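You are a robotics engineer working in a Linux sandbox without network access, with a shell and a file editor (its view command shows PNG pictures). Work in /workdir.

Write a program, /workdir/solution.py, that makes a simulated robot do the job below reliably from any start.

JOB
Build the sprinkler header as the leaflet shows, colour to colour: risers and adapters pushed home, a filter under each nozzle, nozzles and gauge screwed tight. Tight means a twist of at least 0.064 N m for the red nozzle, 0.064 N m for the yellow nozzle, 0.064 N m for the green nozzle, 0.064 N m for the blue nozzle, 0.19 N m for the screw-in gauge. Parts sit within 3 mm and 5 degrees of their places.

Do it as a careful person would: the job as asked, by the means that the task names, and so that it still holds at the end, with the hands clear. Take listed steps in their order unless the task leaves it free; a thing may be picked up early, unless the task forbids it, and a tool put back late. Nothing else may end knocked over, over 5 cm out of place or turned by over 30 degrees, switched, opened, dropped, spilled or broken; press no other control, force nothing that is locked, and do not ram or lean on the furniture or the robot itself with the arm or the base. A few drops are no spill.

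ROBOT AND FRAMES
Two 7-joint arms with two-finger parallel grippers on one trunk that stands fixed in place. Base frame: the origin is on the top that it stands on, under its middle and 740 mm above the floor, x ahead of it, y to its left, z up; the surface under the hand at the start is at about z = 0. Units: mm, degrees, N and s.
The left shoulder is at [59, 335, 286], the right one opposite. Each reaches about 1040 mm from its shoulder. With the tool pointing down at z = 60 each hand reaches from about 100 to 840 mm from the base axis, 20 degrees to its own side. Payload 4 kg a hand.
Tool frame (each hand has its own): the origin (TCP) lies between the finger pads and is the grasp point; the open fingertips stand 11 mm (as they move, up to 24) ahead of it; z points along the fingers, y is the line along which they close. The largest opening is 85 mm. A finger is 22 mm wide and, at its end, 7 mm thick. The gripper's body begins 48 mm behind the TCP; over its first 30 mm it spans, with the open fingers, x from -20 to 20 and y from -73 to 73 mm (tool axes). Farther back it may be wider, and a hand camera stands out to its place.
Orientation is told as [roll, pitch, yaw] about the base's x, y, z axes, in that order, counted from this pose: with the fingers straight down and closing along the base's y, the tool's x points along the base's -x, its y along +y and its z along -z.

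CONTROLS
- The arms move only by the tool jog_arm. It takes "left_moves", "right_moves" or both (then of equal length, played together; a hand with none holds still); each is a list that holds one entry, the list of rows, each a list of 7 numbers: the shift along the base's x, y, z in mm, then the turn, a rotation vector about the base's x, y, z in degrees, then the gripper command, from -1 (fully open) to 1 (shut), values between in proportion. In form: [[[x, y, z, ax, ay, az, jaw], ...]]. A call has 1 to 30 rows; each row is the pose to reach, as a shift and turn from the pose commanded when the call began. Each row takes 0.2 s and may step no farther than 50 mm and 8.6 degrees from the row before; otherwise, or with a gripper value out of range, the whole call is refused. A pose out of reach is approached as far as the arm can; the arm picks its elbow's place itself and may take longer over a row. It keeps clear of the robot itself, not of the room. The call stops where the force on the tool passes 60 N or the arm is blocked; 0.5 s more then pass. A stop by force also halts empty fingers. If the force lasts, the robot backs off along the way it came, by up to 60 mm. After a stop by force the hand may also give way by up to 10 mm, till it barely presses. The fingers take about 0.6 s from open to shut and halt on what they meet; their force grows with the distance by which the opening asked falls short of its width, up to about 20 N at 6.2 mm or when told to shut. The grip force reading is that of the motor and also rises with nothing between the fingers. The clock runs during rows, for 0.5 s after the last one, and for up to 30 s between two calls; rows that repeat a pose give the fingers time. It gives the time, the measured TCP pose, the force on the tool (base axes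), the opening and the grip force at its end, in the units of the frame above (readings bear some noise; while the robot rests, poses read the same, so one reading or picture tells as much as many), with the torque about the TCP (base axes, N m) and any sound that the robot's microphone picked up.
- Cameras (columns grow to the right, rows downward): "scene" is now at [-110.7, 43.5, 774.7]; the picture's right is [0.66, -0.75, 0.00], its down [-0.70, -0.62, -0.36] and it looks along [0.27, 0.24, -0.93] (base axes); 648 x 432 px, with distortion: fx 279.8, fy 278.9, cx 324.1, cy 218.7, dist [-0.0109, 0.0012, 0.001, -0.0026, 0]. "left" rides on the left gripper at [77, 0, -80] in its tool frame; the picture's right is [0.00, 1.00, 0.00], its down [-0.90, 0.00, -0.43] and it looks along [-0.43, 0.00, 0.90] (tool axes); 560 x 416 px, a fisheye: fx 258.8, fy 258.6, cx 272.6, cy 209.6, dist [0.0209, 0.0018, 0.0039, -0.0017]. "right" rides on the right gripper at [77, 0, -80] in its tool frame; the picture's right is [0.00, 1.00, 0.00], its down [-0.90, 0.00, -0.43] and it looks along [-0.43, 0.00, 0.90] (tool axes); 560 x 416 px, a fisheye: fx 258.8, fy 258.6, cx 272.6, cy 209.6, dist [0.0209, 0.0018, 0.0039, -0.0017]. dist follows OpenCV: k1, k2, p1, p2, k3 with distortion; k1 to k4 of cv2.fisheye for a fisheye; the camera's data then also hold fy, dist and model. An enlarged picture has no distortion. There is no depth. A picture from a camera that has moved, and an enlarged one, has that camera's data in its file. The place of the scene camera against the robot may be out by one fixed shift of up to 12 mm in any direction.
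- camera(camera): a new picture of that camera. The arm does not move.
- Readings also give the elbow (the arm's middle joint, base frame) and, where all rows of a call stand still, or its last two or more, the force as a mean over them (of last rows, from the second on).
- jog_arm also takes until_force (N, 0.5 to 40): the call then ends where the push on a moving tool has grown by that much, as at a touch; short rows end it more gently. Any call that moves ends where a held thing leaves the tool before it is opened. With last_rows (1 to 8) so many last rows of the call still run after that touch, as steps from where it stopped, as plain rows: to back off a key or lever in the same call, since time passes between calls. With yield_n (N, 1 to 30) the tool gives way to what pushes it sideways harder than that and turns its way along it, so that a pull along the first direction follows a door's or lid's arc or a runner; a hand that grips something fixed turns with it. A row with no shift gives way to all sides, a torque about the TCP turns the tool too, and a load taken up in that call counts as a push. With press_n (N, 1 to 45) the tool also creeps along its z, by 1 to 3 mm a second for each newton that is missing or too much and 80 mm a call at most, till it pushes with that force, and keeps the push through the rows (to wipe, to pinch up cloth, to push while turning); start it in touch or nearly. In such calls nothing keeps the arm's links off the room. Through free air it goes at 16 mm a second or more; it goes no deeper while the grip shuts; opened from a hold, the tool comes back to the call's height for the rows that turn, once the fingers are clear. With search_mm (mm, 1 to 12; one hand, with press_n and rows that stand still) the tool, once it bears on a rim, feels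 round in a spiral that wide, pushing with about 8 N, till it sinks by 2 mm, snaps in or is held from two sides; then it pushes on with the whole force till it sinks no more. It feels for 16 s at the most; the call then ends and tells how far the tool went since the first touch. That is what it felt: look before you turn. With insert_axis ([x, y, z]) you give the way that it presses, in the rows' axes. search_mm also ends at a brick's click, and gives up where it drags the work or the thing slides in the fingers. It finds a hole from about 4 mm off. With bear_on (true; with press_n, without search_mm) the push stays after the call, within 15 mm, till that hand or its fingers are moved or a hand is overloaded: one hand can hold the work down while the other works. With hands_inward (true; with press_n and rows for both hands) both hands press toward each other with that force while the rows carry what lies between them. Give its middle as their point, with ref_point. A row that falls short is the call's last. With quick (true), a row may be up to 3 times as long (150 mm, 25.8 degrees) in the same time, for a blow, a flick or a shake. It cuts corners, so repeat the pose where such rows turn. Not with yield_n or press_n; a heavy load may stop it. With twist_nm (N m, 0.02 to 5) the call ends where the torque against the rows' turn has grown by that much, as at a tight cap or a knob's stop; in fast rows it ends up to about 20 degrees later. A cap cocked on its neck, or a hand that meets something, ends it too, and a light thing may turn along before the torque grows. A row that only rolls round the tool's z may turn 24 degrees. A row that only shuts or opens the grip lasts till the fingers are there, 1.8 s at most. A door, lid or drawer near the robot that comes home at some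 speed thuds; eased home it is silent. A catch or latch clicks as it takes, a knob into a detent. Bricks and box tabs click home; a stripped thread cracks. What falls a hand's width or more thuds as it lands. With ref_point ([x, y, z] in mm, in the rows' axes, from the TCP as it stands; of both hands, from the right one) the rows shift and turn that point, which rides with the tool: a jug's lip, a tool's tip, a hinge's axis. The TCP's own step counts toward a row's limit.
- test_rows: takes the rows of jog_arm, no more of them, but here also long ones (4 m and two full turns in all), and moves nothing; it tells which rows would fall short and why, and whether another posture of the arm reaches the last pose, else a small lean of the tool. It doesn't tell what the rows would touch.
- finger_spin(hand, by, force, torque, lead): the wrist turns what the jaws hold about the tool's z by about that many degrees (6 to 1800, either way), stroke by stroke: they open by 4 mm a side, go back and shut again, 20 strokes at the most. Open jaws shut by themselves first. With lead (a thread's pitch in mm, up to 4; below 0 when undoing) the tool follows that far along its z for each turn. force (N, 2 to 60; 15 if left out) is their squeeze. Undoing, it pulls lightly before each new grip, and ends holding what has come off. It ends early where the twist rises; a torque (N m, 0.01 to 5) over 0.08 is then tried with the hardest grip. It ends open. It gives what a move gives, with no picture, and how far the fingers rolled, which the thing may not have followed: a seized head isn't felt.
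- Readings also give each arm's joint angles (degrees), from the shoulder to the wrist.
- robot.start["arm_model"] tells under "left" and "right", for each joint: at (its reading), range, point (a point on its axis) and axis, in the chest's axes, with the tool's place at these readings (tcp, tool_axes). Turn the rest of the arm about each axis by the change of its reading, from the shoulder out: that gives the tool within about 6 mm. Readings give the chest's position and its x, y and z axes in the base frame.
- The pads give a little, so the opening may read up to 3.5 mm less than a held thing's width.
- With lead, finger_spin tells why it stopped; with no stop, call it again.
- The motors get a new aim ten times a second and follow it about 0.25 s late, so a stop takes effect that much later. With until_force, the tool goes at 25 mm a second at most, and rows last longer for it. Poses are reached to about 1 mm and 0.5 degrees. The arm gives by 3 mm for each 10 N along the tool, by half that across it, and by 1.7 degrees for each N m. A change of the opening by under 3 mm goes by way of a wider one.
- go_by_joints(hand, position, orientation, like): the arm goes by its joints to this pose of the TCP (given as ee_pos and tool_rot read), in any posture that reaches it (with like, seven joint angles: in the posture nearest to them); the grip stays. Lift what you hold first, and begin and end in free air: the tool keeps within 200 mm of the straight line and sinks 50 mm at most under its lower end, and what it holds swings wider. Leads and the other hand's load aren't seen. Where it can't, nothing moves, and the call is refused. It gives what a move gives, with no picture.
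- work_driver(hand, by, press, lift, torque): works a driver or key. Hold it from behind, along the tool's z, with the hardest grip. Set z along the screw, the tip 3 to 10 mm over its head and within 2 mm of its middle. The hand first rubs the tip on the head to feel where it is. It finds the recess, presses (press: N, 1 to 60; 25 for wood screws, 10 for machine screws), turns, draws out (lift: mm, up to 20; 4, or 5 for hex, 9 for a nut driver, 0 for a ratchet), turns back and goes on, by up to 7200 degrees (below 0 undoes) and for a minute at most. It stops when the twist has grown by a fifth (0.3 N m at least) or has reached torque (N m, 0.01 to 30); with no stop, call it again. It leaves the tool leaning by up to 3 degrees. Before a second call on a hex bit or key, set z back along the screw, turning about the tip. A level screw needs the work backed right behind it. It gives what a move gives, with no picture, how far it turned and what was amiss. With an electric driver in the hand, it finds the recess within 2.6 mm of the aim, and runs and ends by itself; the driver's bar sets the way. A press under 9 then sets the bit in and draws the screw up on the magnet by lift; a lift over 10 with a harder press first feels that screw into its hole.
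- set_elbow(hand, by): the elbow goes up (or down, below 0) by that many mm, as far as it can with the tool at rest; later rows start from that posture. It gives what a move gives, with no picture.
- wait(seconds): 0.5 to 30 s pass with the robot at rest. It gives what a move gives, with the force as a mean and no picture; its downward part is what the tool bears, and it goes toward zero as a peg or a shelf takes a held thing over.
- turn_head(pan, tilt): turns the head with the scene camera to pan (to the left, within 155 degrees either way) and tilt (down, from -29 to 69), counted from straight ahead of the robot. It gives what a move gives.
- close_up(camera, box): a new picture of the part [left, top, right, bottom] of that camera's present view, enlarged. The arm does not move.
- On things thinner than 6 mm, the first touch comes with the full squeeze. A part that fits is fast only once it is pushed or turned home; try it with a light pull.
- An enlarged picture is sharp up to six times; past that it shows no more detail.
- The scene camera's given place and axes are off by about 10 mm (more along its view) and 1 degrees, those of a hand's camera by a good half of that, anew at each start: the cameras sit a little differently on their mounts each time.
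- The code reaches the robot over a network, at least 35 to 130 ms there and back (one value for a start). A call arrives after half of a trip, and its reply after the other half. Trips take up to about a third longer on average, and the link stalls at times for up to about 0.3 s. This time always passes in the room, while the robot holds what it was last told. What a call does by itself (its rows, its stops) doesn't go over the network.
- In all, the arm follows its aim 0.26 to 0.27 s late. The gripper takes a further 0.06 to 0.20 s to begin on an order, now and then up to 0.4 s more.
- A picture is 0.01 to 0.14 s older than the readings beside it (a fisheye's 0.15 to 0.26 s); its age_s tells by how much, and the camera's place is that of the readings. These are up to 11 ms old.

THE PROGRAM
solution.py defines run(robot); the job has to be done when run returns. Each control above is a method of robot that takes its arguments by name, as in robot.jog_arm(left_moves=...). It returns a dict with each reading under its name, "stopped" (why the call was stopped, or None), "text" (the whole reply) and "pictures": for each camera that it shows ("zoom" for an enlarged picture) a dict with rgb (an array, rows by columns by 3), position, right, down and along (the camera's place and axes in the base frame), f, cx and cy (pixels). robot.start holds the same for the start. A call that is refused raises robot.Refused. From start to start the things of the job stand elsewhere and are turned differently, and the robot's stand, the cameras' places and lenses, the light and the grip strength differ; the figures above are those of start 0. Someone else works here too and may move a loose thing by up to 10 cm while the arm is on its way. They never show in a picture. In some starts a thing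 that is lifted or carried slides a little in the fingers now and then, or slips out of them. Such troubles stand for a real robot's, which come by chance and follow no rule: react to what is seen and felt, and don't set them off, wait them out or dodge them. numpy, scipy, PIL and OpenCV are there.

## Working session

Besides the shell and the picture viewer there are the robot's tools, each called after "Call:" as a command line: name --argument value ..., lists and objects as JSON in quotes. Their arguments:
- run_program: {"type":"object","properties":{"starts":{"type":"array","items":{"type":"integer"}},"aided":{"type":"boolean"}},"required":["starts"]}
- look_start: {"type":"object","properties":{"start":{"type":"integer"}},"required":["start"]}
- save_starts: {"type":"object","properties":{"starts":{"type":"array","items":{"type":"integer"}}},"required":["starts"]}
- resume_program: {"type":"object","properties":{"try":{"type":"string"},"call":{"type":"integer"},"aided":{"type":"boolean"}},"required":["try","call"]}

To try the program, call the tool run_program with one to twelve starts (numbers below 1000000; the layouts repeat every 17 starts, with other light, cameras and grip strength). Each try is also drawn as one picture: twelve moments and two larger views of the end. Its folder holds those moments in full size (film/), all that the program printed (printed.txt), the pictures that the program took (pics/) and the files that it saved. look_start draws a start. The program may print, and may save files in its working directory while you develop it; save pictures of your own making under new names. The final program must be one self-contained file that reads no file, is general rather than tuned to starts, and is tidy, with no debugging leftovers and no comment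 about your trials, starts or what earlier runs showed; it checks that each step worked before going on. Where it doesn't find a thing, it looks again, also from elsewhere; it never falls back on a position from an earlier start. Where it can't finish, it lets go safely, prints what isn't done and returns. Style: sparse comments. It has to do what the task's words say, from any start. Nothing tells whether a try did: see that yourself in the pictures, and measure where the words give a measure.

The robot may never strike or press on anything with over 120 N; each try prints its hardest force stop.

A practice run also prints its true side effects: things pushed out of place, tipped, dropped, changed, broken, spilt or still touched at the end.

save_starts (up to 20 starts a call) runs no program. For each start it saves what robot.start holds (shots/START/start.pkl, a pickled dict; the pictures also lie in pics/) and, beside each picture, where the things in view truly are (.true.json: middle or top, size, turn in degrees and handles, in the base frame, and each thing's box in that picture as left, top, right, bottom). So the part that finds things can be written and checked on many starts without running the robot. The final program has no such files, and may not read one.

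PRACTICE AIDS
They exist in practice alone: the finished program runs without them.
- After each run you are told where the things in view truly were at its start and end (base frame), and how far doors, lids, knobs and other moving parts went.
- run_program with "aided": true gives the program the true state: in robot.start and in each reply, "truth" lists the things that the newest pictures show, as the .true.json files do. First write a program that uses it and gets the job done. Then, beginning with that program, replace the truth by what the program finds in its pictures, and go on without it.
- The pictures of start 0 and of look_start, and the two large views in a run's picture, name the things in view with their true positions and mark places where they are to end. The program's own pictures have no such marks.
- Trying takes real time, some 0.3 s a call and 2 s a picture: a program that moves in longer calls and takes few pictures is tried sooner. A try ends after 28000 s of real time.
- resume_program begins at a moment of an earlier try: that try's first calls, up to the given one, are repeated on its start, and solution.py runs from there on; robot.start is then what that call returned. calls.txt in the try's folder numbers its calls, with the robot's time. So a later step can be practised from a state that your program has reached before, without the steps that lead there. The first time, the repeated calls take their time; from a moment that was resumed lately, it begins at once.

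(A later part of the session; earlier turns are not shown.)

```bash
cd /workdir && cat dev/src/25_parts.py dev/src/30_arm.py
```

```text
# ---------------------------------------------------------------- the parts

ORDER = ('red', 'yellow', 'green', 'blue')
RISER_LENGTH = dict(zip(ORDER, (65.0, 83.0, 101.0, 119.0)))
RACK_TOP = 30.0


@dataclass(frozen=True)
class Kind:
    width: float  # between the fingers
    reach: float  # of the fingertips below its top
    overlap: float  # of its foot with what it is fitted to
    sure: float  # the least score of a true sighting
    racked: float = 0.0  # height of its foot in a rack
    thread: float = 0.0  # how much of the overlap is screwed
    torque: float = 0.0


KINDS = {
    'gauge': Kind(42.8, 20.5, 9.6, 0.8, racked=18.0, thread=9.0, torque=0.28),
    'riser': Kind(27.4, 27.5, 15.0, 0.4, racked=10.0),
    'adapter': Kind(27.2, 28.5, 15.0, 0.7),
    'filter': Kind(13.7, 7.5, 21.0, 0.55, racked=12.0),
    'nozzle': Kind(24.4, 17.5, 18.0, 0.75, thread=4.8, torque=0.085),
}


def shape_of(name, colour):
    n = RISER_LENGTH.get(colour, 0)
    return {
        'gauge': Shape(((0, 22, 6.5, 'brass'), (22, 39, 21.3, 'black'), (39, 44, 21.5, 'grey')),
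                       ((44, 19.7, 1), (44, 1.6, -1))),
        'riser': Shape(((0, n - 29, 10.7, 'grey'), (n - 29, n - 15, 13.7, colour), (n - 15, n, 7.8, None)),
                       ((n, 5.0, -1),)),
        'adapter': Shape(((0, 22.5, 13.3, colour), (22.5, 39.5, 13.3, 'black'), (39.5, 48, 8.2, 'black')),
                         ((48, 5.6, -1),)),
        'filter': Shape(((0, 21, 5.3, None), (21, 30, 7.0, 'grey')), ((30, 7.0, 1),)),
        'nozzle': Shape(((0, 21, 12.1, colour), (21, 25, 8.3, colour)), ((25, 1.8, 1),)),
    }[name]


def blobs(view, paint, z, least, most):
    """The middles of patches of a paint, taken to lie at height z, whose area in square mm is in range."""
    _, _, stats, pixels = cv2.connectedComponentsWithStats((view.paints[paint] > 0.5).astype(np.uint8))
    points = view.on_plane(pixels, z)
    areas = stats[:, cv2.CC_STAT_AREA] * (np.linalg.norm(points - view.eye, axis=1) / view.focal[0]) ** 2
    return points[1:][((areas > least) & (areas < most) & view.shows(points))[1:]]


@dataclass(eq=False)
class Part:
    name: str
    colour: str = None
    foot: np.ndarray = None
    axis: np.ndarray = field(default_factory=UP.copy)
    lost: bool = True

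    def __post_init__(self):
        self.kind, self.shape = KINDS[self.name], shape_of(self.name, self.colour)

    def __str__(self):
        return f'{self.colour} {self.name}' if self.colour else self.name

    def looks(self, racked):
        return self.shape.standing_on('brass', RACK_TOP - self.kind.racked) if racked else self.shape.standing_on('bench', 0)

    def block(self):
        top = self.foot + self.shape.length * self.axis
        return self.foot, top, self.shape.radius, max(top[2], self.foot[2]) + self.shape.radius * np.hypot(*self.axis[:2])

    def spot(self, view, wanted):
        """All that may be this part, at places that are `wanted`."""
        foot = self.kind.racked
        if self.colour:
            low, high = next(band[:2] for band in self.shape.bands if band[3] == self.colour)
            seeds = blobs(view, self.colour, foot + (low + high) / 2, 25, 2500)
        else:
            area = np.pi * self.shape.radius ** 2
            seeds = blobs(view, 'white', foot + self.shape.length, 0.3 * area, 3 * area)
        return [match(view, self.looks(foot), at_height(seed, foot), 14) for seed in seeds if wanted(seed)]


@dataclass
class Hold:
    """A part's foot and axis in the tool frame."""
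    part: Part
    foot: np.ndarray
    axis: np.ndarray

    @classmethod
    def planned(cls, part, lean, offset=0.0):
        across, _, axis = tool_axes(0, lean)
        pinch = part.shape.length - part.kind.reach + np.abs(axis) @ [11, 0, 7]
        return cls(part, (FINGERTIP - 7) * UP - pinch * axis + offset * across, axis)

    @property
    def centred(self):
        middle = self.foot + self.axis * (self.part.shape.length - 10)
        return abs(self.lean) < 4.5 and np.hypot(*middle[:2]) < 2.0

    @property
    def lean(self):
        return np.degrees(np.arctan2(self.axis[0], -self.axis[2]))

    def pose(self, foot, yaw):
        """The tool's pose that stands the part on this foot."""
        axes = tool_axes(yaw, self.lean)
        return foot - axes @ self.foot, axes

    def poses(self, foot):
        return [(0.0, *pose) for pose in zip(*self.pose(foot, np.arange(0, 360, 10)))]

    def outline(self):
        points = [circle_points(z, radius)[0][::5] for low, high, radius, _ in self.part.shape.bands for z in (low, high)]
        return self.foot + np.vstack(points) @ frame_along(self.axis).T


# ---------------------------------------------------------------- arms

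FLIP = np.diag([-1.0, 1.0, -1.0])
UPPER_ARM, FOREARM, WRIST_TO_TCP, LINK_RADIUS = 420.8, 314.3, 309.5, 48.0
FULL_GAP, FINGERTIP = 85.0, 23.5


def tool_axes(yaw, tilt=0.0):
    """Fingers down and closing level; a tilt over zero leans the wrist away from the camera's side."""
    angles = np.stack(np.broadcast_arrays(yaw, tilt), -1)
    return Rotation.from_euler('ZY', angles, degrees=True).as_matrix() @ FLIP


def box_points(*ranges):
    grid = np.array(list(itertools.product(
        *(np.linspace(a, b, int(abs(b - a) / 14) + 2) for a, b in ranges))))
    return grid[((grid == grid.min(0)) | (grid == grid.max(0))).sum(1) >= 2]


def hand_points(gap):
    """Points on the outline of the gripper, its camera and the wrist, in the tool frame."""
    half = gap / 2
    knuckle = 64 + 9 * gap / FULL_GAP
    finger = [box_points((-11, 11), (half, half + 8), (FINGERTIP, 16)),
              box_points((-11, 11), (half, half + 14), (15, -20))]
    finger += [box_points((-18, 18), (half, np.interp(z, (20, 60), (half + 16, knuckle))), (-z, -z - 1))
               for z in (22, 34, 46)]
    finger = np.vstack(finger)
    wrist = [at_height(r * heading(a), -z) for z, r in [(80, 38), (100, 38), *((z, 47) for z in range(120, 320, 25))]
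             for a in range(0, 360, 20)]
    return np.vstack([finger, finger * [1, -1, 1], wrist,
                      box_points((-20, 20), (-knuckle, knuckle), (-56, -90)),
                      box_points((-20, 20), (-40, 40), (-47, -48)),
                      box_points((30, 97), (-22, 22), (-76, -115)),
                      box_points((30, 78), (-46, 46), (-122, -174)),
                      box_points((-30, -53), (-25, 25), (-78, -122))])


class Arm:
    def __init__(self, rig, side):
        self.rig, self.side = rig, side
        self.mirror = np.array([1.0, 1.0 if side == 'left' else -1.0, 1.0])
        self.model = {k: np.array(v) for k, v in rig.robot.start['arm_model'][side].items()}
        self.chest = np.array(rig.state['chest position'])
        self.shoulder = at_height(self.model['point'][0], 0) + self.chest
        self.aim = self.position, self.axes
        self.opening = FULL_GAP
        self.load = None
        self.fix = np.zeros(6)
        self.rest = None
        self.parked = False
        self.lens = rig.robot.camera(camera=side)['pictures'][side]
        self.camera_at = (self.lens['position'] - self.position) @ self.axes
        self.camera_axes = self.axes.T @ View(self.lens).axes

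    def reading(self, name):
        return np.array(self.rig.state[f'{self.side}_{name}'], float)

    @property
    def position(self):
        return self.reading('ee_pos')

    @property
    def axes(self):
        return Rotation.from_euler('xyz', self.reading('tool_rot'), degrees=True).as_matrix() @ FLIP

    @property
    def joints(self):
        return self.reading('joint angles')

    @property
    def gap(self):
        return float(self.reading('finger_gap'))

    def solve(self, position, axes):
        """Elbow-up joint angles for one pose or many, and whether they are within range."""
        tool = (axes * self.mirror * self.mirror[:, None]).reshape(-1, 3, 3)
        w = (position - self.shoulder) * self.mirror - WRIST_TO_TCP * tool[:, :, 2]
        span = np.linalg.norm(w, axis=1)
        bend = np.arccos(np.clip((span ** 2 - UPPER_ARM ** 2 - FOREARM ** 2) / (2 * UPPER_ARM * FOREARM), -1, 1))
        swing = np.arctan2(w[:, 1], w[:, 0])
        lean = np.arccos(w[:, 2] / span) - np.arctan2(FOREARM * np.sin(bend), UPPER_ARM + FOREARM * np.cos(bend))
        forearm = Rotation.from_euler('ZY', np.c_[swing, lean + bend]).as_matrix()
        m = forearm.transpose(0, 2, 1) @ tool
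        q = np.degrees(np.c_[-swing, lean, 0 * lean, bend, np.arctan2(m[:, 1, 2], m[:, 0, 2]),
                             np.arccos(np.clip(m[:, 2, 2], -1, 1)), np.arctan2(-m[:, 2, 1], m[:, 2, 0])])
        low, high = self.model['range'].T
        ok = ((q > low + [40, 5, 0, 20, 75, 132, 15]) & (q < high - [40, 5, 0, 1.5, 75, 4, 15])).all(1)
        return (q, ok) if np.ndim(axes) == 3 else (q[0], ok[0])

    def forward(self, joints):
        """TCP, tool axes and the places of shoulder, elbow and wrist at these joint angles."""
        m = self.model
        spin, shift, places = np.eye(3), self.chest, []
        for point, step in zip(m['point'], turn(m['axis'] * (joints - m['at'])[:, None])):
            places.append(spin @ point + shift)
            spin, shift = spin @ step, shift + spin @ (point - step @ point)
        return spin @ m['tcp'] + shift, spin @ m['tool_axes'].T, places[1::2]

    def outline(self):
        points = hand_points(self.opening or self.gap)
        return points if self.load is None else np.vstack([points, self.load.outline()])

    def capsules(self, joints=None):
        tcp, axes, (shoulder, elbow, wrist) = self.forward(self.joints if joints is None else joints)
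        return [(at_height(self.shoulder, 0), self.shoulder, LINK_RADIUS), (shoulder, elbow, LINK_RADIUS + 4),
                (elbow, wrist, LINK_RADIUS), (wrist, tcp, LINK_RADIUS),
                (tcp - 130 * axes[:, 2], tcp - 70 * axes[:, 2], 100.0)]

    def jog(self, rows, **options):
        """Runs rows of shift and turn; gives why they ended early, if they did."""
        jaw = 1 - 2 * self.opening / FULL_GAP
        moves = [[[*map(float, row), float(jaw)] for row in rows]]
        reply = self.rig.call('jog_arm', **{f'{self.side}_moves': moves}, **options)
        stop = reply['stopped'] or ('out of reach' if 'out of reach' in reply['text'] else None)
        if stop or 'press_n' in options:
            self.aim = self.position, self.axes
        else:
            self.aim = self.aim[0] + rows[-1][:3], turn(rows[-1][3:]) @ self.aim[1]
        return stop

    def slide(self, position, axes=None, step=30.0, settle=2, **options):
        shift = position - self.aim[0]
        spin = np.zeros(3) if axes is None else Rotation.from_matrix(axes @ self.aim[1].T).as_rotvec(degrees=True)
        count = int(max(min(np.linalg.norm(shift) / step, 27), np.linalg.norm(spin) / 8)) + 1
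        parts = [*np.linspace(0, 1, count + 1)[1:], *[1] * settle]
        return self.jog([np.r_[shift, spin] * p for p in parts], **options)

    def move(self, position, axes=None, **options):
        stop = self.slide(position, axes, **options)
        if stop:
            raise Trouble(f'the {self.side} arm stopped on its way ({stop})')

    def grip(self, opening):
        self.opening = float(np.clip(opening, 0, FULL_GAP))
        self.jog([np.zeros(6)])

    def swing(self, position, axes):
        angles = Rotation.from_matrix(axes @ FLIP).as_euler('xyz', degrees=True)
        self.parked = False
        try:
            reply = self.rig.call('go_by_joints', hand=self.side, position=position.tolist(),
                                  orientation=angles.tolist(), like=self.solve(position, axes)[0].tolist())
        except self.rig.robot.Refused as refusal:
            raise Trouble(f'the {self.side} arm cannot go there ({refusal})')
        self.aim = self.position, self.axes
        if reply['stopped'] or np.linalg.norm(self.position - position) > 5:
            raise Trouble(f'the {self.side} arm did not arrive ({reply["stopped"]})')

    def view(self, picture):
        return View({**picture, 'position': self.position + self.axes @ self.camera_at}, self.fix)

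    def picture(self):
        return self.view(self.rig.robot.camera(camera=self.side)['pictures'][self.side])

    def close_up(self, point, radius):
        right, down, along = (self.axes @ self.camera_axes).T
        whole = self.view({**self.lens, 'right': right, 'down': down, 'along': along})
        return self.rig.close_up(self.side, whole, point, radius)


class Rig:
    def __init__(self, robot):
        self.robot = robot
        self.state = robot.start
        self.arms = [Arm(self, side) for side in ('left', 'right')]
        ahead = heading(self.state['head pan, tilt'][0])
        self.mast = [(0 * UP, 10 * UP, 50.0), (80 * UP, 80 * UP + 55 * ahead, 36.0),
                     (80 * UP, 780 * UP - 60 * ahead, 45.0)]

    def call(self, control, **arguments):
        self.state = getattr(self.robot, control)(**arguments)
        return self.state

    def other(self, arm):
        return self.arms[arm is self.arms[0]]

    def scene(self):
        return View(self.robot.camera(camera='scene')['pictures']['scene'])

    def close_up(self, camera, whole, point, radius):
        """An enlarged picture of the ball round the point; `whole` is the camera's present view."""
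        half = int(np.clip(whole.focal[0] * radius / np.linalg.norm(point - whole.eye), 47, 150))
        corner = np.clip(whole.project(point) - half, 0, whole.size - 2 * half).astype(int)
        zoom = self.robot.close_up(camera=camera, box=[*corner.tolist(), *(corner + 2 * half).tolist()])
        return View(zoom['pictures']['zoom'], whole.fix, whole)
```

```bash
cd /workdir && cat dev/src/40_plan.py dev/src/45_bench.py
```

```text
# ---------------------------------------------------------------- planning

def capsule_gaps(points, a, b, radius):
    """Distances from each point to the surface of each capsule."""
    d = b - a
    along, length = points @ d.T - (a * d).sum(1), (d * d).sum(1) + 1e-9
    t = np.clip(along / length, 0, 1)
    squares = (points * points).sum(1)[:, None] - 2 * points @ a.T + (a * a).sum(1) - t * (2 * along - t * length)
    return np.sqrt(np.maximum(squares, 0)) - radius


def columns(rows):
    return [np.array(column) for column in zip(*rows)]


class Blocks:
    """Things on the bench, each as (end, end, radius, top), within bounds that tell the room left at points."""

    def __init__(self, blocks, bounds):
        a, b, radius, self.tops = columns(blocks)
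        self.outlines, self.bounds = (a[:, :2], b[:, :2], radius), bounds

    def gap(self, points, headroom=0.0):
        """The least sideways room of the points."""
        low = points[points[:, 2] < self.tops.max() + headroom]
        gaps = capsule_gaps(low[:, :2], *self.outlines)[low[:, 2:] < self.tops + headroom]
        return min(gaps.min(initial=100.0), self.bounds(points))

    def hide(self, eye, point):
        return self.gap(np.linspace(point, eye, 70)) < 0


class Space:
    """What one arm must keep clear of: the blocks and the robot, whose other arm is at rest."""

    def __init__(self, arm, blocks):
        other = arm.rig.other(arm)
        self.arm, self.blocks = arm, blocks
        self.robot = arm.rig.mast + other.capsules(other.rest)

    def room(self, joints, position, axes, points, headroom=3.0, floor=1.4, thorough=False):
        """Sideways room to the things on the bench, and room to the robot."""
        cloud = position + points @ axes.T
        bench = self.blocks.gap(cloud, headroom) if cloud[:, 2].min() > floor else -100.0
        if bench < 0 and not thorough:
            return bench, 0.0
        own = self.arm.capsules(joints)
        links = np.vstack([np.linspace(a, b, 12) for a, b, _ in own[1:3]])
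        bench = min(bench, self.blocks.gap(links - LINK_RADIUS * UP, headroom) - 25)
        robot = min(capsule_gaps(cloud[::2], *columns(self.robot + own[:2])).min(),
                    capsule_gaps(links, *columns(self.robot)).min() - LINK_RADIUS)
        return bench, robot

    def best_pose(self, poses, points, least=3.0, enough=12.0, since=None, rise=0.0, limit=np.inf):
        """The cheapest (cost, position, axes, joints) of the poses (extra cost, position, axes), or None."""
        extra, positions, axes = columns(poses)
        joints, ok = self.arm.solve(positions, axes)
        ok &= self.arm.solve(positions + rise * UP, axes)[1]
        costs = extra + 0.1 * np.abs(joints - (self.arm.joints if since is None else since)).max(1)
        costs += 0.1 * np.maximum(np.abs(joints[:, 6]) - 120, 0)
        best = None
        for i in sorted(np.flatnonzero(ok), key=lambda i: costs[i]):
            if costs[i] > limit:
                break
            bench, robot = self.room(joints[i], positions[i], axes[i], points)
            cost = costs[i] + 4 * max(enough - bench, 0) + max(35 - robot, 0)
            if bench >= least and robot >= 10 and cost < limit:
                limit, best = cost, (cost, positions[i], axes[i], joints[i])
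        return best

    def route(self, start, goal, points):
        """The lowest two places, over the start and the goal, between which a swing of the joints is clear."""
        (a, a_axes, a_joints), (b, b_axes) = start, goal
        for level in np.arange(min(a[2], b[2]), 541, 20):
            ends = at_height(a, max(a[2], level)), at_height(b, max(b[2], level))
            (first, first_ok), (last, last_ok) = self.arm.solve(ends[0], a_axes), self.arm.solve(ends[1], b_axes)
            lift = np.zeros(3)
            if level <= a[2] or not first_ok or abs(a_joints[2]) > 30:
                first, lift = a_joints, ends[0] - a
            if not last_ok:
                continue
            rooms = []
            for t in np.linspace(0, 1, int(np.abs(last - first).max() / 5) + 3):
                joints = first + t * (last - first)
                position, axes, _ = self.arm.forward(joints)
                rooms.append(self.room(joints, position + (1 - t) * lift, axes, points, 18.0, 62.0, level > 440))
                if level > 440 and len(rooms) == 1:
                    least = min(12, rooms[0][0] - 5)
                elif len(rooms) == 1:
                    least = 12
                if rooms[-1][0] < least:
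                    break
            else:
                robot = np.array(rooms)[:, 1]
                if robot.min() > min(15, robot[0] - 2, robot[-1] - 2):
                    return ends

    def travel(self, position, axes):
        """Up, over and down to the pose, by way of a pose in front of the shoulder if need be."""
        arm, points = self.arm, self.arm.outline()
        here = *arm.aim, arm.joints
        legs = [(self.route(here, (position, axes), points), axes)]
        for out in (-25, 0, 25):
            if all(ends for ends, _ in legs):
                break
            bearing = out * arm.mirror[1]
            via = at_height(arm.shoulder + 300 * heading(bearing), 400), tool_axes(180 + bearing)
            legs = [(self.route(here, via, points), via[1]),
                    (self.route((*via, arm.solve(*via)[0]), (position, axes), points), axes)]
        if not all(ends for ends, _ in legs):
            raise Trouble(f'no clear way for the {arm.side} arm')
        for (first, last), leg_axes in legs:
            if abs(first[2] - arm.aim[0][2]) > 1:
                arm.move(first, settle=0)
            arm.swing(last, leg_axes)
        if last[2] > position[2] + 1:
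            arm.move(position, axes)

    def viewpoint(self, point, distance, yaws=range(0, 360, 15)):
        """A pose from which the hand's camera looks steeply down on the point, or None."""
        arm, poses = self.arm, []
        sight = arm.camera_axes @ unit(np.array([0, -0.1, 1]))
        for yaw, tilt, farther in itertools.product(yaws, (-20, -10, 0, 15, 30, 45, 60), (0, 40, 80)):
            axes = tool_axes(yaw, tilt)
            eye = point - (distance + farther) * axes @ sight
            poses.append((0.4 * abs(tilt - 5) + 0.2 * farther, eye - axes @ arm.camera_at, axes))
        return self.best_pose(poses, arm.outline(), least=20, enough=20)


# ---------------------------------------------------------------- the bench

AHEAD, LEFT = heading(0), heading(90)
STEPS = [('gauge', None, 0)] + [(name, None if name == 'filter' else colour, i + 1)
                                for name in ('riser', 'adapter', 'filter', 'nozzle') for i, colour in enumerate(ORDER)]


def seat_heights():
    heights, tops = {}, [PORT_TOP] + 4 * [SOCKET_TOP]
    for name, colour, outlet in STEPS:
        heights[name, outlet] = tops[outlet] - KINDS[name].overlap
        tops[outlet] = heights[name, outlet] + shape_of(name, colour).length
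    return heights, tops


SEAT_HEIGHTS, FULL_HEIGHTS = seat_heights()


class Bench:
    """What is known of the manifold, the parts and the things round them."""

    def __init__(self, middle, bearing):
        self.middle, self.bearing = middle, bearing
        self.loose = [Part(name, colour) for name, colour, _ in STEPS]
        self.tops = [PORT_TOP] + 4 * [SOCKET_TOP]
        self.racks = []
        self.strips = np.arange(-700.0, 701, 50)
        self.depths = np.full(len(self.strips), 110.0)

    def seat(self, name, outlet):
        return at_height(outlets(self.middle, self.bearing)[outlet], SEAT_HEIGHTS[name, outlet])

    def bounds(self, points):
        """The room left to the leaflets, which lean back, and to the walls."""
        x, y, z = (points - self.middle).T
        depth = np.where(z < 310, np.interp(y, self.strips, self.depths) + 0.35 * z, 440)
        return min((depth - x).min(), 685 - y.max())

    def blocks(self, but=None, finished=False, loose=True, blind=False):
        """All in the way but for one part or outlet; `blind` allows for tall parts anywhere."""
        along = heading(self.bearing)
        blocks = [(self.middle - 182 * along, self.middle + 214 * along, 17, 48)]
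        for i, (place, top) in enumerate(zip(outlets(self.middle, self.bearing), FULL_HEIGHTS if finished else self.tops)):
            if i != but:
                blocks.append((place, place, 22 if i == 0 and top > PORT_TOP else 14, top))
        if loose:
            blocks += self.racks + [part.block() for part in self.loose if part is not but and not part.lost]
        if blind:
            blocks.append((self.middle, self.middle, 2000, 135))
        return Blocks(blocks, self.bounds)

    def free_spots(self, part):
        """Places in front of the manifold to stand the part on, the best first."""
        blocks, chosen = self.blocks(but=part), []
        spots = [self.middle + [x, y, 0] for x in range(-230, -60, 20) for y in range(-460, 461, 20)]
        rooms = [blocks.gap(spot[None]) for spot in spots]
        costs = [np.linalg.norm(spot - part.foot) + 8 * max(70 - room, 0) for spot, room in zip(spots, rooms)]
        for i in np.argsort(costs):
            if rooms[i] > 40 and all(np.linalg.norm(spots[i] - other) > 50 for other in chosen):
                chosen.append(spots[i])
        return chosen

    def measure_depths(self, views):
        """How far the bare bench reaches behind the manifold, strip by strip."""
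        xs = np.arange(100.0, 260, 5)
        y, x = np.meshgrid((self.strips[:, None] + np.arange(-20, 21, 10)).ravel(), xs, indexing='ij')
        points = self.middle + np.dstack([x, y, 0 * x])
        bare = np.max([lookup(view.paints['bench'], view.project(points)) * view.shows(points) for view in views], 0)
        bare = bare.reshape(len(self.strips), -1, len(xs)).mean(1)
        self.depths = cv2.erode(np.maximum(xs[np.cumsum(bare - 0.4, 1).argmax(1)] - 5, 100), np.ones((3, 1))).ravel()

    def notice(self, views):
        """Brings the places of the loose parts up to date with what the views show."""
        fixtures, sightings = self.blocks(loose=False), []
        for kind, view in itertools.product({str(part): part for part in self.loose}.values(), views):
            def wanted(point):
                x, y, _ = point - self.middle
                return x > -345 and abs(y) < 520 and not fixtures.hide(view.eye, point)
            sightings += [(found, kind) for found in kind.spot(view, wanted) if found.score > kind.kind.sure]
        pending, taken = list(self.loose), []
        for found, kind in sorted(sightings, key=lambda item: -item[0].score):
            alike = [part for part in pending if str(part) == str(kind)]
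            if alike and all(np.linalg.norm((found.foot - foot)[:2]) > 18 for foot in taken):
                part = min(alike, key=lambda part: 20 if part.lost else np.linalg.norm(part.foot - found.foot))
                taken.append(found.foot)
                if part.lost or np.linalg.norm(part.foot - found.foot) < 10 or self.gone(part, views):
                    pending.remove(part)
                    self.put(part, found.foot, found.axis)

    def gone(self, part, views):
        others = self.blocks(but=part)
        middle = part.foot + part.axis * part.shape.length * 0.8
        scores = [match(view, part.shape, part.foot, 4, part.axis).score
                  for view in views if view.shows(middle, 30) and not others.hide(view.eye, middle)]
        return bool(scores) and max(scores) < 0.5 * part.kind.sure

    def put(self, part, foot, axis):
        part.foot, part.axis, part.lost = foot, axis, False
        if part.kind.racked and foot[2] == part.kind.racked and all(
                np.linalg.norm(foot - rack[0]) > 15 for rack in self.racks):
            self.racks.append((foot, foot, {'filter': 32, 'riser': 42, 'gauge': 50}[part.name], RACK_TOP))
```

```bash
cd /workdir && cat dev/src/50_job.py dev/tail.py
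```

```text
# ---------------------------------------------------------------- the job

# cost, lean of the hand, offset of the part across the fingers
GRASPS = sorted((15 * bool(lean) + 1.5 * abs(lean) + 3 * abs(offset), lean, offset)
                for lean in (0, 4, -4, 10, -10, 20, -20, 30, -30, 45, -45, 60) for offset in (0, 6, -6))
# along the manifold, yaw against it, distance
CALIBRATION_VIEWS = ((-70, 0, 170), (0, 0, 290), (-70, 180, 290), (0, 180, 170), (-35, 90, 180), (-70, 130, 280),
                     (0, 50, 180), (-35, 90, 280), (0, 130, 180), (-70, 50, 280))
SPARE_OPENING = 14.0
EASY = 90.0


@dataclass
class Plan:
    cost: float
    arm: Arm
    hold: Hold
    position: np.ndarray
    axes: np.ndarray
    foot: np.ndarray


class Job:
    def __init__(self, robot):
        self.rig = Rig(robot)
        self.bench = Bench(*self.find_manifold())

    def find_manifold(self):
        score, middle, bearing = find_manifold(self.rig.scene(), (300, 80), (160, 480), range(0, 360, 5))
        if score < 1.7:
            raise Trouble('the manifold is not to be seen')
        return middle, bearing

    def park(self, arm, blocks):
        """Takes the arm up and out to its own side."""
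        y = min(self.bench.middle[1] + 530, 700) if arm.side == 'left' else min(self.bench.middle[1] - 450, -520)
        space = Space(arm, blocks)
        poses = [(0.0, np.array([x, y, 400.0]), tool_axes(yaw)) for yaw in range(0, 360, 20) for x in (240, 280, 320)]
        pose = space.best_pose(poses, arm.outline())
        if not pose:
            raise Trouble(f'no place of rest for the {arm.side} arm')
        space.travel(*pose[1:3])
        arm.rest, arm.parked = arm.joints, True

    def go(self, arm, position, axes, blocks):
        other = self.rig.other(arm)
        if not other.parked:
            self.park(other, blocks)
        Space(arm, blocks).travel(position, axes)

    def look(self, arm, point, distance, blocks, yaws=range(0, 360, 15)):
        pose = Space(arm, blocks).viewpoint(point, distance, yaws)
        if pose:
            self.go(arm, *pose[1:3], blocks)
            return arm.picture()

    def calibrate(self, arm, blocks):
        """Finds how the hand's camera sits, from close-ups of the sockets; gives the manifold's place and the views."""
        bench, sightings, views = self.bench, [], []
        for along, yaw, distance in CALIBRATION_VIEWS:
            point = bench.middle + along * heading(bench.bearing) + SOCKET_TOP * UP
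            whole = self.look(arm, point, distance, blocks, bench.bearing + yaw + np.array([0, -20, 20]))
            if not whole:
                continue
            views.append(whole)
            places = outlets(*find_manifold(whole, bench.middle, (50, 50), [bench.bearing])[1:])
            for i, top in enumerate(places + SOCKET_TOP * UP):
                if i and whole.shows(top, 30) and angle_between(whole.eye - top, UP) < 45:
                    view = self.rig.close_up(arm.side, whole, top, 34)
                    found = match(view, SOCKET, places[i], 14)
                    if found.ring > 0.25:
                        sightings.append((view, i, view.project(found.foot + SOCKET_TOP * UP)))
            result = len(views) >= 4 and calibrate(sightings, bench.middle, bench.bearing)
            if result:
                arm.fix = result[0]
                return result[1:], views
        raise Trouble(f'the sockets are not clear to the {arm.side} camera')

    def survey(self):
        """Each hand's camera looks over its side of the bench."""
        bench, views, places = self.bench, [], []
        scene_middle, blocks = bench.middle, bench.blocks(blind=True)
        arms = self.rig.arms[::1 if bench.middle[1] > 0 else -1]
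        self.park(arms[1], blocks)
        for arm in arms:
            wide = [self.look(arm, bench.middle + arm.mirror * point, 330, blocks) for point in ([-50, 300, 30], [-80, 70, 30])]
            place, near = self.calibrate(arm, blocks)
            places.append(place)
            for view in filter(None, wide + near):
                view.correct(arm.fix)
                views.append(view)
            self.park(arm, blocks)
        bench.middle, bench.bearing = (np.mean(values, 0) for values in zip(*places))
        scene = self.rig.scene()
        scene.correct(np.r_[(bench.middle - scene_middle) @ scene.axes, 0, 0, 0])
        bench.measure_depths(views + [scene])
        bench.notice(views)
        return places

    def search(self, part):
        """Looks all over the bench, starting where the part was last."""
        bench = self.bench
        part.lost = True
        last = bench.middle if part.foot is None else part.foot
        points = [bench.middle + [x, y, 0] for x in (-210, -70, 70) for y in range(-400, 401, 200)]
        for point in [last] + sorted(points, key=lambda point: np.linalg.norm(point - last)):
            for arm in sorted(self.rig.arms, key=lambda arm: arm.parked):
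                view = self.look(arm, at_height(point, 20), 300, bench.blocks(blind=True))
                if view:
                    bench.notice([view])
                    break
            if not part.lost:
                return
        raise Trouble(f'the {part} is nowhere to be seen')

    def place_pose(self, arm, hold, foot, blocks, since=None):
        poses = hold.poses(foot)
        if hold.part.kind.thread and hold.centred:
            mid_stroke = arm.solve(*hold.pose(foot, np.arange(0, 360, 10)))[0][:, 6] + 60 * arm.mirror[1]
            poses = [(0.3 * max(abs(angle) - 70, 0), *pose[1:]) for angle, pose in zip(mid_stroke, poses)]
        points = hand_points(hold.part.kind.width + SPARE_OPENING)
        return Space(arm, blocks).best_pose(poses, points, since=since, rise=50)

    def plan(self, part, feet, outlet=None, finished=False, limit=np.inf):
        """The cheapest way to take the part and stand it on one of these feet, or None."""
        best, points = None, hand_points(part.kind.width + SPARE_OPENING)
        round_part, round_foot = self.bench.blocks(part, finished), self.bench.blocks(part if outlet is None else outlet)
        for (cost, lean, offset), arm in itertools.product(GRASPS, self.rig.arms):
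            hold = Hold.planned(part, lean, offset)
            cost += 15 * arm.parked + 20 * bool(part.kind.thread and outlet is not None and not hold.centred)
            pick = cost + 10 < limit and Space(arm, round_part).best_pose(
                hold.poses(part.foot), points, rise=70, limit=limit - cost)
            for foot in feet if pick else ():
                place = self.place_pose(arm, hold, foot, round_foot, pick[3])
                if place and cost + pick[0] + place[0] < limit:
                    limit = cost + pick[0] + place[0]
                    best = Plan(limit, arm, hold, *pick[1:3], foot)
        return best

    def detour(self, part, outlet, finished):
        """A plan for standing the part on a spot from where it is easily fitted, or None."""
        bench, foot, axis, spots = self.bench, part.foot, part.axis, []
        for spot in bench.free_spots(part):
            part.foot, part.axis = spot, UP
            if len(spots) < 4 and self.plan(part, [bench.seat(part.name, outlet)], outlet, finished, limit=EASY - 15):
                spots.append(spot)
        part.foot, part.axis = foot, axis
        return self.plan(part, spots)

    def pick(self, plan):
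        bench, arm, part = self.bench, plan.arm, plan.hold.part
        rise = max(part.block()[3] + 20, 66) - (plan.position + hand_points(40) @ plan.axes.T)[:, 2].min()
        arm.grip(part.kind.width + SPARE_OPENING)
        self.go(arm, plan.position + rise * UP, plan.axes, bench.blocks())
        middle = part.foot + part.axis * (part.shape.length - 12)
        found = match(arm.close_up(middle, 45), part.looks(part.foot[2] > 0), part.foot, 8, part.axis)
        if found.score < 0.8 * part.kind.sure:
            part.lost = True
            raise Trouble(f'the {part} is not where it was')
        position = plan.position + found.foot - part.foot
        part.foot = found.foot
        arm.move(position + rise * UP, settle=1)
        stop = arm.slide(position, step=5, until_force=8)
        if not stop:
            arm.grip(0)
        if stop or abs(arm.gap - part.kind.width) > 3.5:
            part.lost = True
            self.let_go(arm, part, rise)
            raise Trouble(f'the fingers missed the {part}')
        arm.load = replace(plan.hold)
        self.measure_hold(arm, part.foot[2])
        bench.loose.remove(part)
        arm.move(arm.aim[0] + 25 * UP, step=8, settle=0)

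    def measure_hold(self, arm, z=None):
        hold = arm.load
        foot, axis = arm.position + arm.axes @ hold.foot, arm.axes @ hold.axis
        shape = hold.part.shape
        view = arm.close_up(foot + axis * shape.length / 2, shape.length / 2 + 20)
        found = match(view, shape, foot if z is None else at_height(foot, z), 5, axis)
        hold.foot = (found.foot - arm.position) @ arm.axes
        return found

    def let_go(self, arm, part, rise):
        arm.load = None
        arm.grip(part.kind.width + SPARE_OPENING)
        arm.move(arm.aim[0] + rise * UP, step=15)

    def carry(self, arm, foot, outlet=None):
        """Brings the held part over its place; gives the tool's position that stands it there."""
        hold, bench = arm.load, self.bench
        pose = self.place_pose(arm, hold, foot, bench.blocks(outlet))
        if not pose:
            raise Trouble(f'no room to put the {hold.part} down')
        self.go(arm, pose[1] + (66 if outlet is None else 22 + hold.part.kind.overlap) * UP, pose[2], bench.blocks())
        if abs(arm.gap - hold.part.kind.width) > 3.5:
            raise Trouble(f'the {hold.part} has slipped out')
        self.measure_hold(arm)
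        return foot - pose[2] @ hold.foot

    def set_down(self, arm, spot):
        part = arm.load.part
        position = self.carry(arm, spot)
        arm.move(position + 8 * UP, step=12, settle=1)
        arm.slide(position - 3 * UP, step=2, until_force=4)
        self.let_go(arm, part, part.kind.reach + 25)
        self.bench.loose.append(part)
        self.bench.put(part, spot, UP)

    def fit(self, arm, outlet):
        hold, part, kind = arm.load, arm.load.part, arm.load.part.kind
        seat = self.bench.seat(part.name, outlet)
        position = self.carry(arm, seat, outlet)
        arm.move(position + (kind.overlap + 5) * UP, step=10)
        stop = arm.slide(position + (kind.thread - 3) * UP, step=2, until_force=5)
        left = arm.position[2] - position[2] - kind.thread
        if kind.thread:
            if not hold.centred:
                self.let_go(arm, part, kind.reach + 15)
                self.bench.tops[outlet] = seat[2] + kind.thread + part.shape.length
                arm = self.straddle(part, seat + kind.thread * UP, outlet)
            self.screw(arm, part)
        elif part.name != 'filter':
            stop = arm.slide(position - 8 * UP, step=2, until_force=20)
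            snapped = 'snap' in self.rig.state['text']
            arm.move(at_height(arm.position, arm.position[2] + 1))
        self.let_go(arm, part, kind.reach + 25)
        found = match(arm.close_up(seat + part.shape.length * UP, 45), part.shape, seat, 6)
        self.bench.tops[outlet] = seat[2] + part.shape.length
        return found

    def straddle(self, part, foot, outlet):
        """Brings open fingers squarely round a part that stands on its thread; gives the arm."""
        options = []
        for arm, lean in itertools.product(self.rig.arms, (0, 2, -2, 4, -4)):
            pose = self.place_pose(arm, Hold.planned(part, lean), foot - part.kind.thread * UP, self.bench.blocks(outlet))
            if pose:
                options.append((pose[0] + 30 * arm.parked + 10 * abs(lean), arm, pose[1] + part.kind.thread * UP, pose[2]))
        if not options:
            raise Trouble(f'the {part} cannot be turned')
        _, arm, position, axes = min(options, key=lambda option: option[0])
        arm.grip(part.kind.width + SPARE_OPENING)
        self.go(arm, position + (part.kind.reach + 20) * UP, axes, self.bench.blocks())
        arm.move(position, step=5, until_force=8)
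        return arm

    def screw(self, arm, part):
        kind = part.kind
        for _ in range(6):
            reply = self.rig.call('finger_spin', hand=arm.side, by=720, force=30, torque=kind.torque, lead=1.5)
            arm.aim = arm.position, arm.axes
            if reply['stopped']:
                break
        arm.opening = arm.gap

    def clear_way(self):
        """Parts that would be hard to take from between the finished columns are stood aside first."""
        for part, (name, _, outlet) in zip(list(self.bench.loose), STEPS):
            if not part.kind.racked and not part.lost and not self.plan(
                    part, [self.bench.seat(name, outlet)], outlet, finished=True, limit=EASY + 20):
                detour = self.detour(part, outlet, finished=True)
                if detour:
                    self.pick(detour)
                    self.set_down(detour.arm, detour.foot)

    def step(self, name, colour, outlet):
        bench = self.bench
        for _ in range(6):
            part = min((part for part in bench.loose if (part.name, part.colour) == (name, colour)), key=lambda part: part.lost)
            if part.lost:
                self.search(part)
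            plan = self.plan(part, [bench.seat(name, outlet)], outlet)
            if not plan:
                raise Trouble(f'the {part} cannot be reached')
            try:
                self.pick(plan)
            except Trouble as trouble:
                print(f'{trouble}; trying again')
                continue
            return self.fit(plan.arm, outlet)
        raise Trouble(f'the {part} could not be picked up')

    def build(self):
        self.survey()
        self.clear_way()
        for step in STEPS:
            self.step(*step)
        for arm in self.rig.arms:
            if not arm.parked:
                self.park(arm, self.bench.blocks())


def run(robot):
    try:
        Job(robot).build()
    except Trouble as trouble:
        print(f'Not done: {trouble}')


# ---- dev logging
import pickle, time, sys, traceback
np.set_printoptions(precision=1, suppress=True, linewidth=250)
_log = open('log.txt', 'w'); _shots = []; _J = {}
def say(*a): print(*a, file=_log, flush=True)
def _f(x):
    if isinstance(x, Match): return f'M({x.foot} ax{np.round(x.axis,2).tolist()} e{x.edge:.2f} p{x.paint:.2f} r{x.ring:.2f} s{x.score:.2f})'
    if isinstance(x, Plan): return f'Plan({x.cost:.0f} {x.arm.side} {x.hold.part} lean{x.hold.lean:.0f} f{x.hold.foot} at{x.position} to{x.foot})'
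    if isinstance(x, Arm): return x.side
    if isinstance(x, Hold): return f'Hold({x.foot} lean{x.lean:.1f})'
    if isinstance(x, (list, tuple)): return '[' + ' '.join(map(_f, x[:5])) + ']' if len(x) < 6 else f'<{len(x)}>'
    if isinstance(x, View): return 'V'
    if isinstance(x, np.ndarray) and x.ndim > 1: return 'R'
    if isinstance(x, float): return f'{x:.2f}'
    return str(x)
def _wrap(cls, name, enter=True):
    if not hasattr(cls, name): return
    fn = getattr(cls, name)
    def w(self, *a, **k):
        if enter: say(f'> {name}', *map(_f, a), f'cpu{time.process_time():.0f}')
        try: r = fn(self, *a, **k)
        except Trouble as e: say(f'! {name}: {e}'); raise
        if r is not None: say(f'< {name}', _f(r))
        return r
    setattr(cls, name, w)
for _n in 'survey search pick measure_hold set_down fit straddle screw clear_way step park push press verify recover enter tamp'.split(): _wrap(Job, _n)
for _n in 'detour find_manifold'.split(): _wrap(Job, _n, False)
_match = match
def match(view, *a, **k):
    m = _match(view, *a, **k)
    if sys._getframe(1).f_code.co_name not in ('spot', '<listcomp>', 'calibrate', 'gone'): say('   match', _f(m))
    return m
_cu = Rig.close_up
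def _close_up(self, camera, whole, point, radius):
    v = _cu(self, camera, whole, point, radius)
    arm = [a for a in self.arms if a.side == camera]
    _shots.append(dict(n=self.robot.n, caller=sys._getframe(2).f_code.co_name, pic={k: x for k, x in self.robot.last['pictures']['zoom'].items() if k != 'rgb'}, mount=whole.mount, fix=whole.fix, point=point,
                       pose=arm and (arm[0].position, arm[0].axes), hold=arm and arm[0].load and (arm[0].load.foot, arm[0].load.axis), part=_J.get('part'), truth=self.robot.last.get('truth')))
    return v
Rig.close_up = _close_up
_pick = Job.pick
def _p(self, plan): _J['part'] = (plan.hold.part.name, plan.hold.part.colour); return _pick(self, plan)
Job.pick = _p
class _Robot:
    def __init__(s, r): s.r = r; s.start = r.start; s.Refused = r.Refused; s.n = 0; s.side = 'left'
    def __getattr__(s, name):
        def call(**k):
            s.n += 1
            try: r = s.last = getattr(s.r, name)(**k)
            except s.Refused as e: say(f'  {s.n} {name} REFUSED {e}'); raise
            if name in ('camera', 'close_up'):
                t = ''
                if r.get('truth') and _J.get('part'):
                    nm, col = _J['part']
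                    T = r['truth']; T = T['things'] if isinstance(T, dict) else T
                    t = [(x.get('centre'), x.get('tilt')) for x in T if nm in x['name'] and (not col or col in x['name'])]
                say(f'  {s.n} {name} {k["camera"]}', t); return r
            h = s.side = k.get('hand') or ('left' if 'left_moves' in k else 'right' if 'right_moves' in k else s.side)
            rows = k.get(h + '_moves'); o = {a: b for a, b in k.items() if 'moves' not in a and a not in ('hand', 'like', 'position', 'orientation')}
            extra = [l for l in r['text'].split('\n') if any(w in l for w in ('heard', 'rolled', 'went since', 'reach', 'left the', 'slid'))]
            say(f'  {s.n} t{r["time"]:.0f} {h[0]} {name[:4]}', np.array(rows[0][-1]) if rows else '', o or '', '->', np.array(r[h + '_ee_pos']), np.array(r[h + '_tool_rot']).round(), 'F', np.array(r[h + '_ft_force']), 'gap', r[h + '_finger_gap'],
                'q', np.array(r[h + '_joint angles']).round().astype(int) if name != 'jog_arm' else '', (r['stopped'] or '')[:110], extra or '')
            return r
        return call
_run = run
def run(robot):
    try: _run(_Robot(robot))
    except Exception: say(traceback.format_exc()); print(traceback.format_exc()[-600:])
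    pickle.dump(_shots, open('shots.pkl', 'wb'))
```

```bash
cd /workdir && cat dev/data.py dev/shots.py dev/brief.sh dev/offline.py dev/plantest.py; cat /tmp/t2.py; ls runs/018_start2 runs/019_start2; du -sh runs; df -h /workdir
```

```text
import pickle,sys,glob; sys.path.insert(0,'/workdir'); sys.path.insert(0,'/workdir/dev')
import os
_ns={}; exec(''.join(open(f).read() for f in sorted(glob.glob('/workdir/dev/src/*.py'))),globals())
np.set_printoptions(precision=2,suppress=True,linewidth=200)
from mont import mont
M=pickle.load(open('/workdir/dev/manifolds.pkl','rb')); LAY=pickle.load(open('/workdir/dev/layouts.pkl','rb'))
SETS={14:'016',16:'016',0:'017',2:'017',3:'017',4:'017',7:'017',10:'017',15:'017'}
def views(s,fixes=None):
    k,log=pickle.load(open(f'/workdir/runs/{SETS[s]}_start{s}/data.pkl','rb')); out={}
    for tag,side,p,A,pic in log:
        if p is None: out[side,tag]=View(pic); continue
        if tag[-1]=='z':
            w=out[side,tag[:-1]]; v=View(pic,w.fix,w)
        else: v=View({**pic,'position':p+A@[77,0,-80]},fixes[s,side][0] if fixes else np.zeros(6))
        out[side,tag]=v
    return out
import json
def load(f,fix=np.zeros(6)):
    p=json.load(open(f[:-4]+'.json')); p['rgb']=cv2.imread(f)[:,:,::-1].copy(); return View(p,fix)
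def draw(im,v,sh,foot,axis=UP,col=(255,0,255),k=1):
    fr=frame_along(axis); P=np.vstack([sh.contours((v.eye-foot)@fr)[0]]+[circle_points(*c)[0] for c in sh.circles])
    for q in ((v.project(foot+P@fr.T)+.5)*k-.5).round().astype(int):
        if 0<=q[0]<im.shape[1] and 0<=q[1]<im.shape[0]: cv2.circle(im,tuple(q.tolist()),1 if im.shape[0]>500 else 0,col,-1)
exec(open('/workdir/dev/data.py').read())
def shots(run):
    S=pickle.load(open(f'/workdir/runs/{run}/shots.pkl','rb')); fs=sorted(glob.glob(f'/workdir/runs/{run}/pics/*zoom*.png'))
    assert len(fs)==len(S),(len(fs),len(S))
    for s,f in zip(S,fs):
        w=type('W',(),{'mount':s['mount']})(); s['file']=f
        s['view']=View({**s['pic'],'rgb':cv2.imread(f)[:,:,::-1].copy()},s['fix'],w)
        T=s['truth'] or []; T=T['things'] if isinstance(T,dict) else T; s['truth']=T
    return S
#!/bin/bash
# dev/brief.sh log [from to]: compact log
grep -n "" $1 | sed -n "${2:-1},${3:-\$}p" | grep -v -E "^[0-9]+:(< measure_hold|> measure_hold|< step|< fit|> park)" | grep -v -E "^[0-9]+:  [0-9]+ t[0-9]+ [lr] (go_b|jog_ \[[^]]*\]  ->).* q +(\[[^]]*\])? *$" | sed -E 's/ +/ /g; s/\[ /[/g; s/stopped in row ([0-9]+) \((left|right) hand\): the force on the tool changed[^[]*/TOUCH\1 /; s/ cpu[0-9]+//; s/ax\[-?0.0, -?0.0, 1.0\] //' | cut -c1-${W:-200}
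exec(open('/workdir/dev/data.py').read())
import time
class Mock:
    def __init__(s,n): s.start=pickle.load(open(f'/workdir/shots/{n}/start.pkl','rb'))
    def camera(s,camera): return s.start
def world(n):
    j=Job.__new__(Job); j.rig=Rig(Mock(n)); b=j.bench=Bench(np.array([250. if M[n][0]<272 else 300.,round((M[n][1]-80)/50)*50+80,0.]),90.); b.depths[:]=110
    fs=[np.array(x[1]) for x in LAY[n] if x[0]=='fs']; k=0
    for p in b.loose:
        if p.name=='gauge':
            c=np.mean(fs,0); a=[x[2] for x in LAY[n] if x[0]=='fs'][0]; f=c+76.6*heading(a+90)
        elif p.name=='filter': f=fs[k]; k+=1
        elif n==8 and p.name=='riser' and p.colour in('red','green'): f=np.array([x[1] for x in LAY[n] if x[0]=='yr'][0])+([-60,0,0] if p.colour=='red' else [0,60,0])
        else: f=[np.array(x[1]) for x in LAY[n] if x[0]==p.colour[0]+p.name[0]][0]
        b.put(p,at_height(f,p.kind.racked),UP)
    for a in j.rig.arms:
        y=min(b.middle[1]+530,700) if a.side=='left' else min(b.middle[1]-450,-520)
        q=[a.solve(np.array([280,y,400.]),tool_axes(w)) for w in (180,)][0][0]; a.rest=q; a.parked=True
        j.rig.state[a.side+'_joint angles']=q
    return j
exec(open('/workdir/dev/offline.py').read())
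def d(pl): return f'{pl.arm.side[0]}'+(f'{pl.hold.lean:+.0f}' if abs(pl.hold.lean)>1 else '')+('o' if abs((pl.hold.foot+pl.hold.axis*(16.5-pl.hold.foot[2])/pl.hold.axis[2])[0])>3 else '')+(f'({pl.cost:.0f})' if pl.cost>70 else '')
for n in (map(int,sys.argv[1:]) if sys.argv[1:] else range(17)):
    j=world(n); b=j.bench; out=[]; t=time.time(); b.depths[:]=np.where(abs(b.strips)<260,130,200)
    for p,(name,_,o) in zip(list(b.loose),STEPS):
        if not p.kind.racked and not j.plan(p,[b.seat(name,o)],o,True,EASY+20):
            de=j.detour(p,o,True); tag=p.colour[0]+name[0]
            out.append(f'[{tag} {(p.foot-b.middle)[:2].round()} '+(f'{d(de)}]' if de else 'NONE]'))
            if de: p.foot=de.foot
    for name,col,o in STEPS:
        p=[p for p in b.loose if (p.name,p.colour)==(name,col)][0]
        pl=j.plan(p,[b.seat(name,o)],o)
        tag=(col or ' ')[0].strip()+name[0]
        out.append(f'{tag}:NONE{(p.foot-b.middle)[:2].round()}' if not pl else f'{tag}:{d(pl)}')
        b.loose.remove(p); b.tops[o]=b.seat(name,o)[2]+p.shape.length
    print(n,' '.join(out),round(time.time()-t),flush=True)
_cal=calibrate
def calibrate(sightings,m,b):
    r=_cal(sightings,m,b); pickle.dump([(v.eye,i,px) for v,i,px in sightings],open('s.pkl','wb'))
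    if r:
        tops=outlets(at_height(r[1],SOCKET_TOP),r[2])
        say('fix',r[0].round(2).tolist(),r[1].round(2).tolist(),round(r[2],3))
        for v,i,px in sightings: say('  ',i,v.whole.eye.round(),round(angle_between(v.eye-tops[i],UP)),((v.project(tops[i])-px)/v.pixels_per_mm(tops[i])).round(2).tolist())
    return r
def build(self):
    self.survey(); say(self.bench.depths); [say(p,p.lost,p.foot) for p in self.bench.loose]
Job.build=build
runs/018_start2:
calls.txt
film
film.png
log.txt
pics
printed.txt
shots.pkl
solution.py

runs/019_start2:
calls.txt
film
film.png
log.txt
pics
printed.txt
s.pkl
shots.pkl
solution.py
525M	runs
Filesystem      Size  Used Avail Use% Mounted on
/dev/vda        252G  2.0G   80G   3% /
```

View /workdir/start0/pics/000_scene.png

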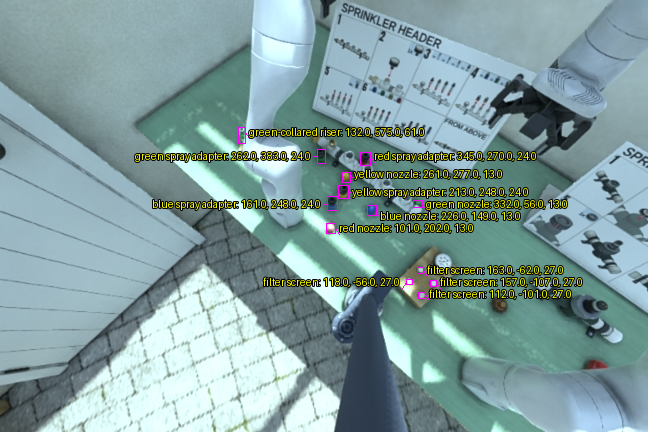

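```bash
cd /workdir && cat dev/mont.py && ls runs/019_start2/pics | grep zoom | grep png | wc -l && python3 dev/mont.py 6 300 $(ls runs/019_start2/pics/*zoom*.png | head -18) && head -60 runs/019_start2/log.txt | cut -c1-200
```

```text
import sys,cv2,numpy as np
def mont(files,cols,out='/tmp/m.png',w=None):
    ims=[cv2.imread(f) if isinstance(f,str) else f for f in files]
    W=w or max(i.shape[1] for i in ims)
    ims=[cv2.resize(i,(W,int(i.shape[0]*W/i.shape[1])),interpolation=cv2.INTER_AREA) if i.shape[1]!=W else i for i in ims]
    H=max(i.shape[0] for i in ims)
    ims=[cv2.copyMakeBorder(i,0,H-i.shape[0],0,0,0) for i in ims]
    for i,f in zip(ims,files):
        if isinstance(f,str): cv2.putText(i,f.split('/')[-1][:-4],(3,12),0,0.45,(255,0,255),1)
    while len(ims)%cols: ims.append(ims[0]*0)
    cv2.imwrite(out,np.vstack([np.hstack(ims[r:r+cols]) for r in range(0,len(ims),cols)]))
if __name__=='__main__':
    mont(sys.argv[3:],int(sys.argv[1]),w=int(sys.argv[2]) or None)
45
  1 camera left 
  2 camera right 
  3 camera scene 
< find_manifold [[236.  80.   0.] 90]
> survey cpu2
> park right <<run_path>.Blocks object at 0x7fa70c981fd0> cpu2
  4 t9 r go_b   -> [ 320.2 -520.5  399.9] [  0.   0. 140.] F [-0.4  0.4 -0.7] gap 85.5 q [-17   1  20  89   0  90  -3]  
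  5 t14 l go_b   -> [209.4 355.9 261.4] [  0.   0. 135.] F [-0.6  0.5 -0.3] gap 85.0 q [ -9 -20   1 130   0  70  55]  
  6 camera left 
  7 t17 l go_b   -> [163.  176.  262.1] [-0. 15. 75.] F [ 0.6 -0.3  0.6] gap 85.0 q [ 32 -20   0 132 -16  64  80]  
  8 camera left 
  9 t19 l go_b   -> [237.8  16.3 180.6] [ 0.  0. 70.] F [-0.2 -0.4 -0.4] gap 85.0 q [ 58  16  -2 113   1  51  49]  
  10 camera left 
  11 close_up left 
  12 close_up left 
  13 close_up left 
  14 close_up left 
  15 t22 l go_b   -> [228.9  61.4 257.2] [ 0.  0. 70.] F [-0.3 -0.7  0.6] gap 85.0 q [ 55   5  -2 111   0  64  52]  
  16 camera left 
  17 close_up left 
  18 close_up left 
  19 close_up left 
  20 close_up left 
  21 t33 l go_b   -> [243.5  28.8 256. ] [   0.    0. -110.] F [ 0.  -0.7 -0.1] gap 85.0 q [  59    9    0  106    0   64 -128]  
  22 camera left 
  23 close_up left 
  24 close_up left 
  25 close_up left 
  26 close_up left 
  27 t36 l go_b   -> [234.1  73.9 180.9] [   0.    0. -110.] F [-0.4 -0.1 -0.1] gap 85.0 q [  56   10    1  122    0   48 -126]  
  28 camera left 
  29 close_up left 
  30 close_up left 
  31 close_up left 
  32 t40 l go_b   -> [201.7  32.1 185.3] [   0.   15. -160.] F [ 0.1 -0.6 -0.1] gap 85.0 q [  77   14   -2  118   19   52 -111]  
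  33 camera left 
  34 close_up left 
  35 close_up left 
  36 close_up left 
  37 close_up left 
  38 t44 l go_b   -> [249.6  20.8 247.1] [  -0.   -0. -140.] F [ 0.6 -1.  -0.3] gap 85.0 q [ 61  11   3 106  -1  63 -98]  
  39 camera left 
  40 close_up left 
  41 close_up left 
  42 close_up left 
  43 close_up left 
  44 t48 l go_b   -> [201.2  91.9 185.1] [ -0.  15. 160.] F [ 0.5 -0.3  0.1] gap 85.0 q [ 66   0  -6 135  20  38 -67]  
  45 camera left 
  46 close_up left 
  47 close_up left 
  48 close_up left 
  49 close_up left 
fix [-0.01, 4.55, 10.97, 0.28, 0.7, -1.29] [248.79, 80.16, 0.0] 91.044
   1 [212. -57. 260.] 47 [-0.07, 0.09]
   2 [212. -57. 260.] 35 [0.16, -0.12]
   3 [212. -57. 260.] 20 [0.05, 0.13]
   1 [203. -11. 337.] 31 [0.12, -1.17]
   2 [203. -11. 337.] 19 [-0.36, 3.43]
   3 [203. -11. 337.] 10 [-1.57, 0.05]
   4 [203. -11. 337.] 15 [-3.68, -4.69]
```

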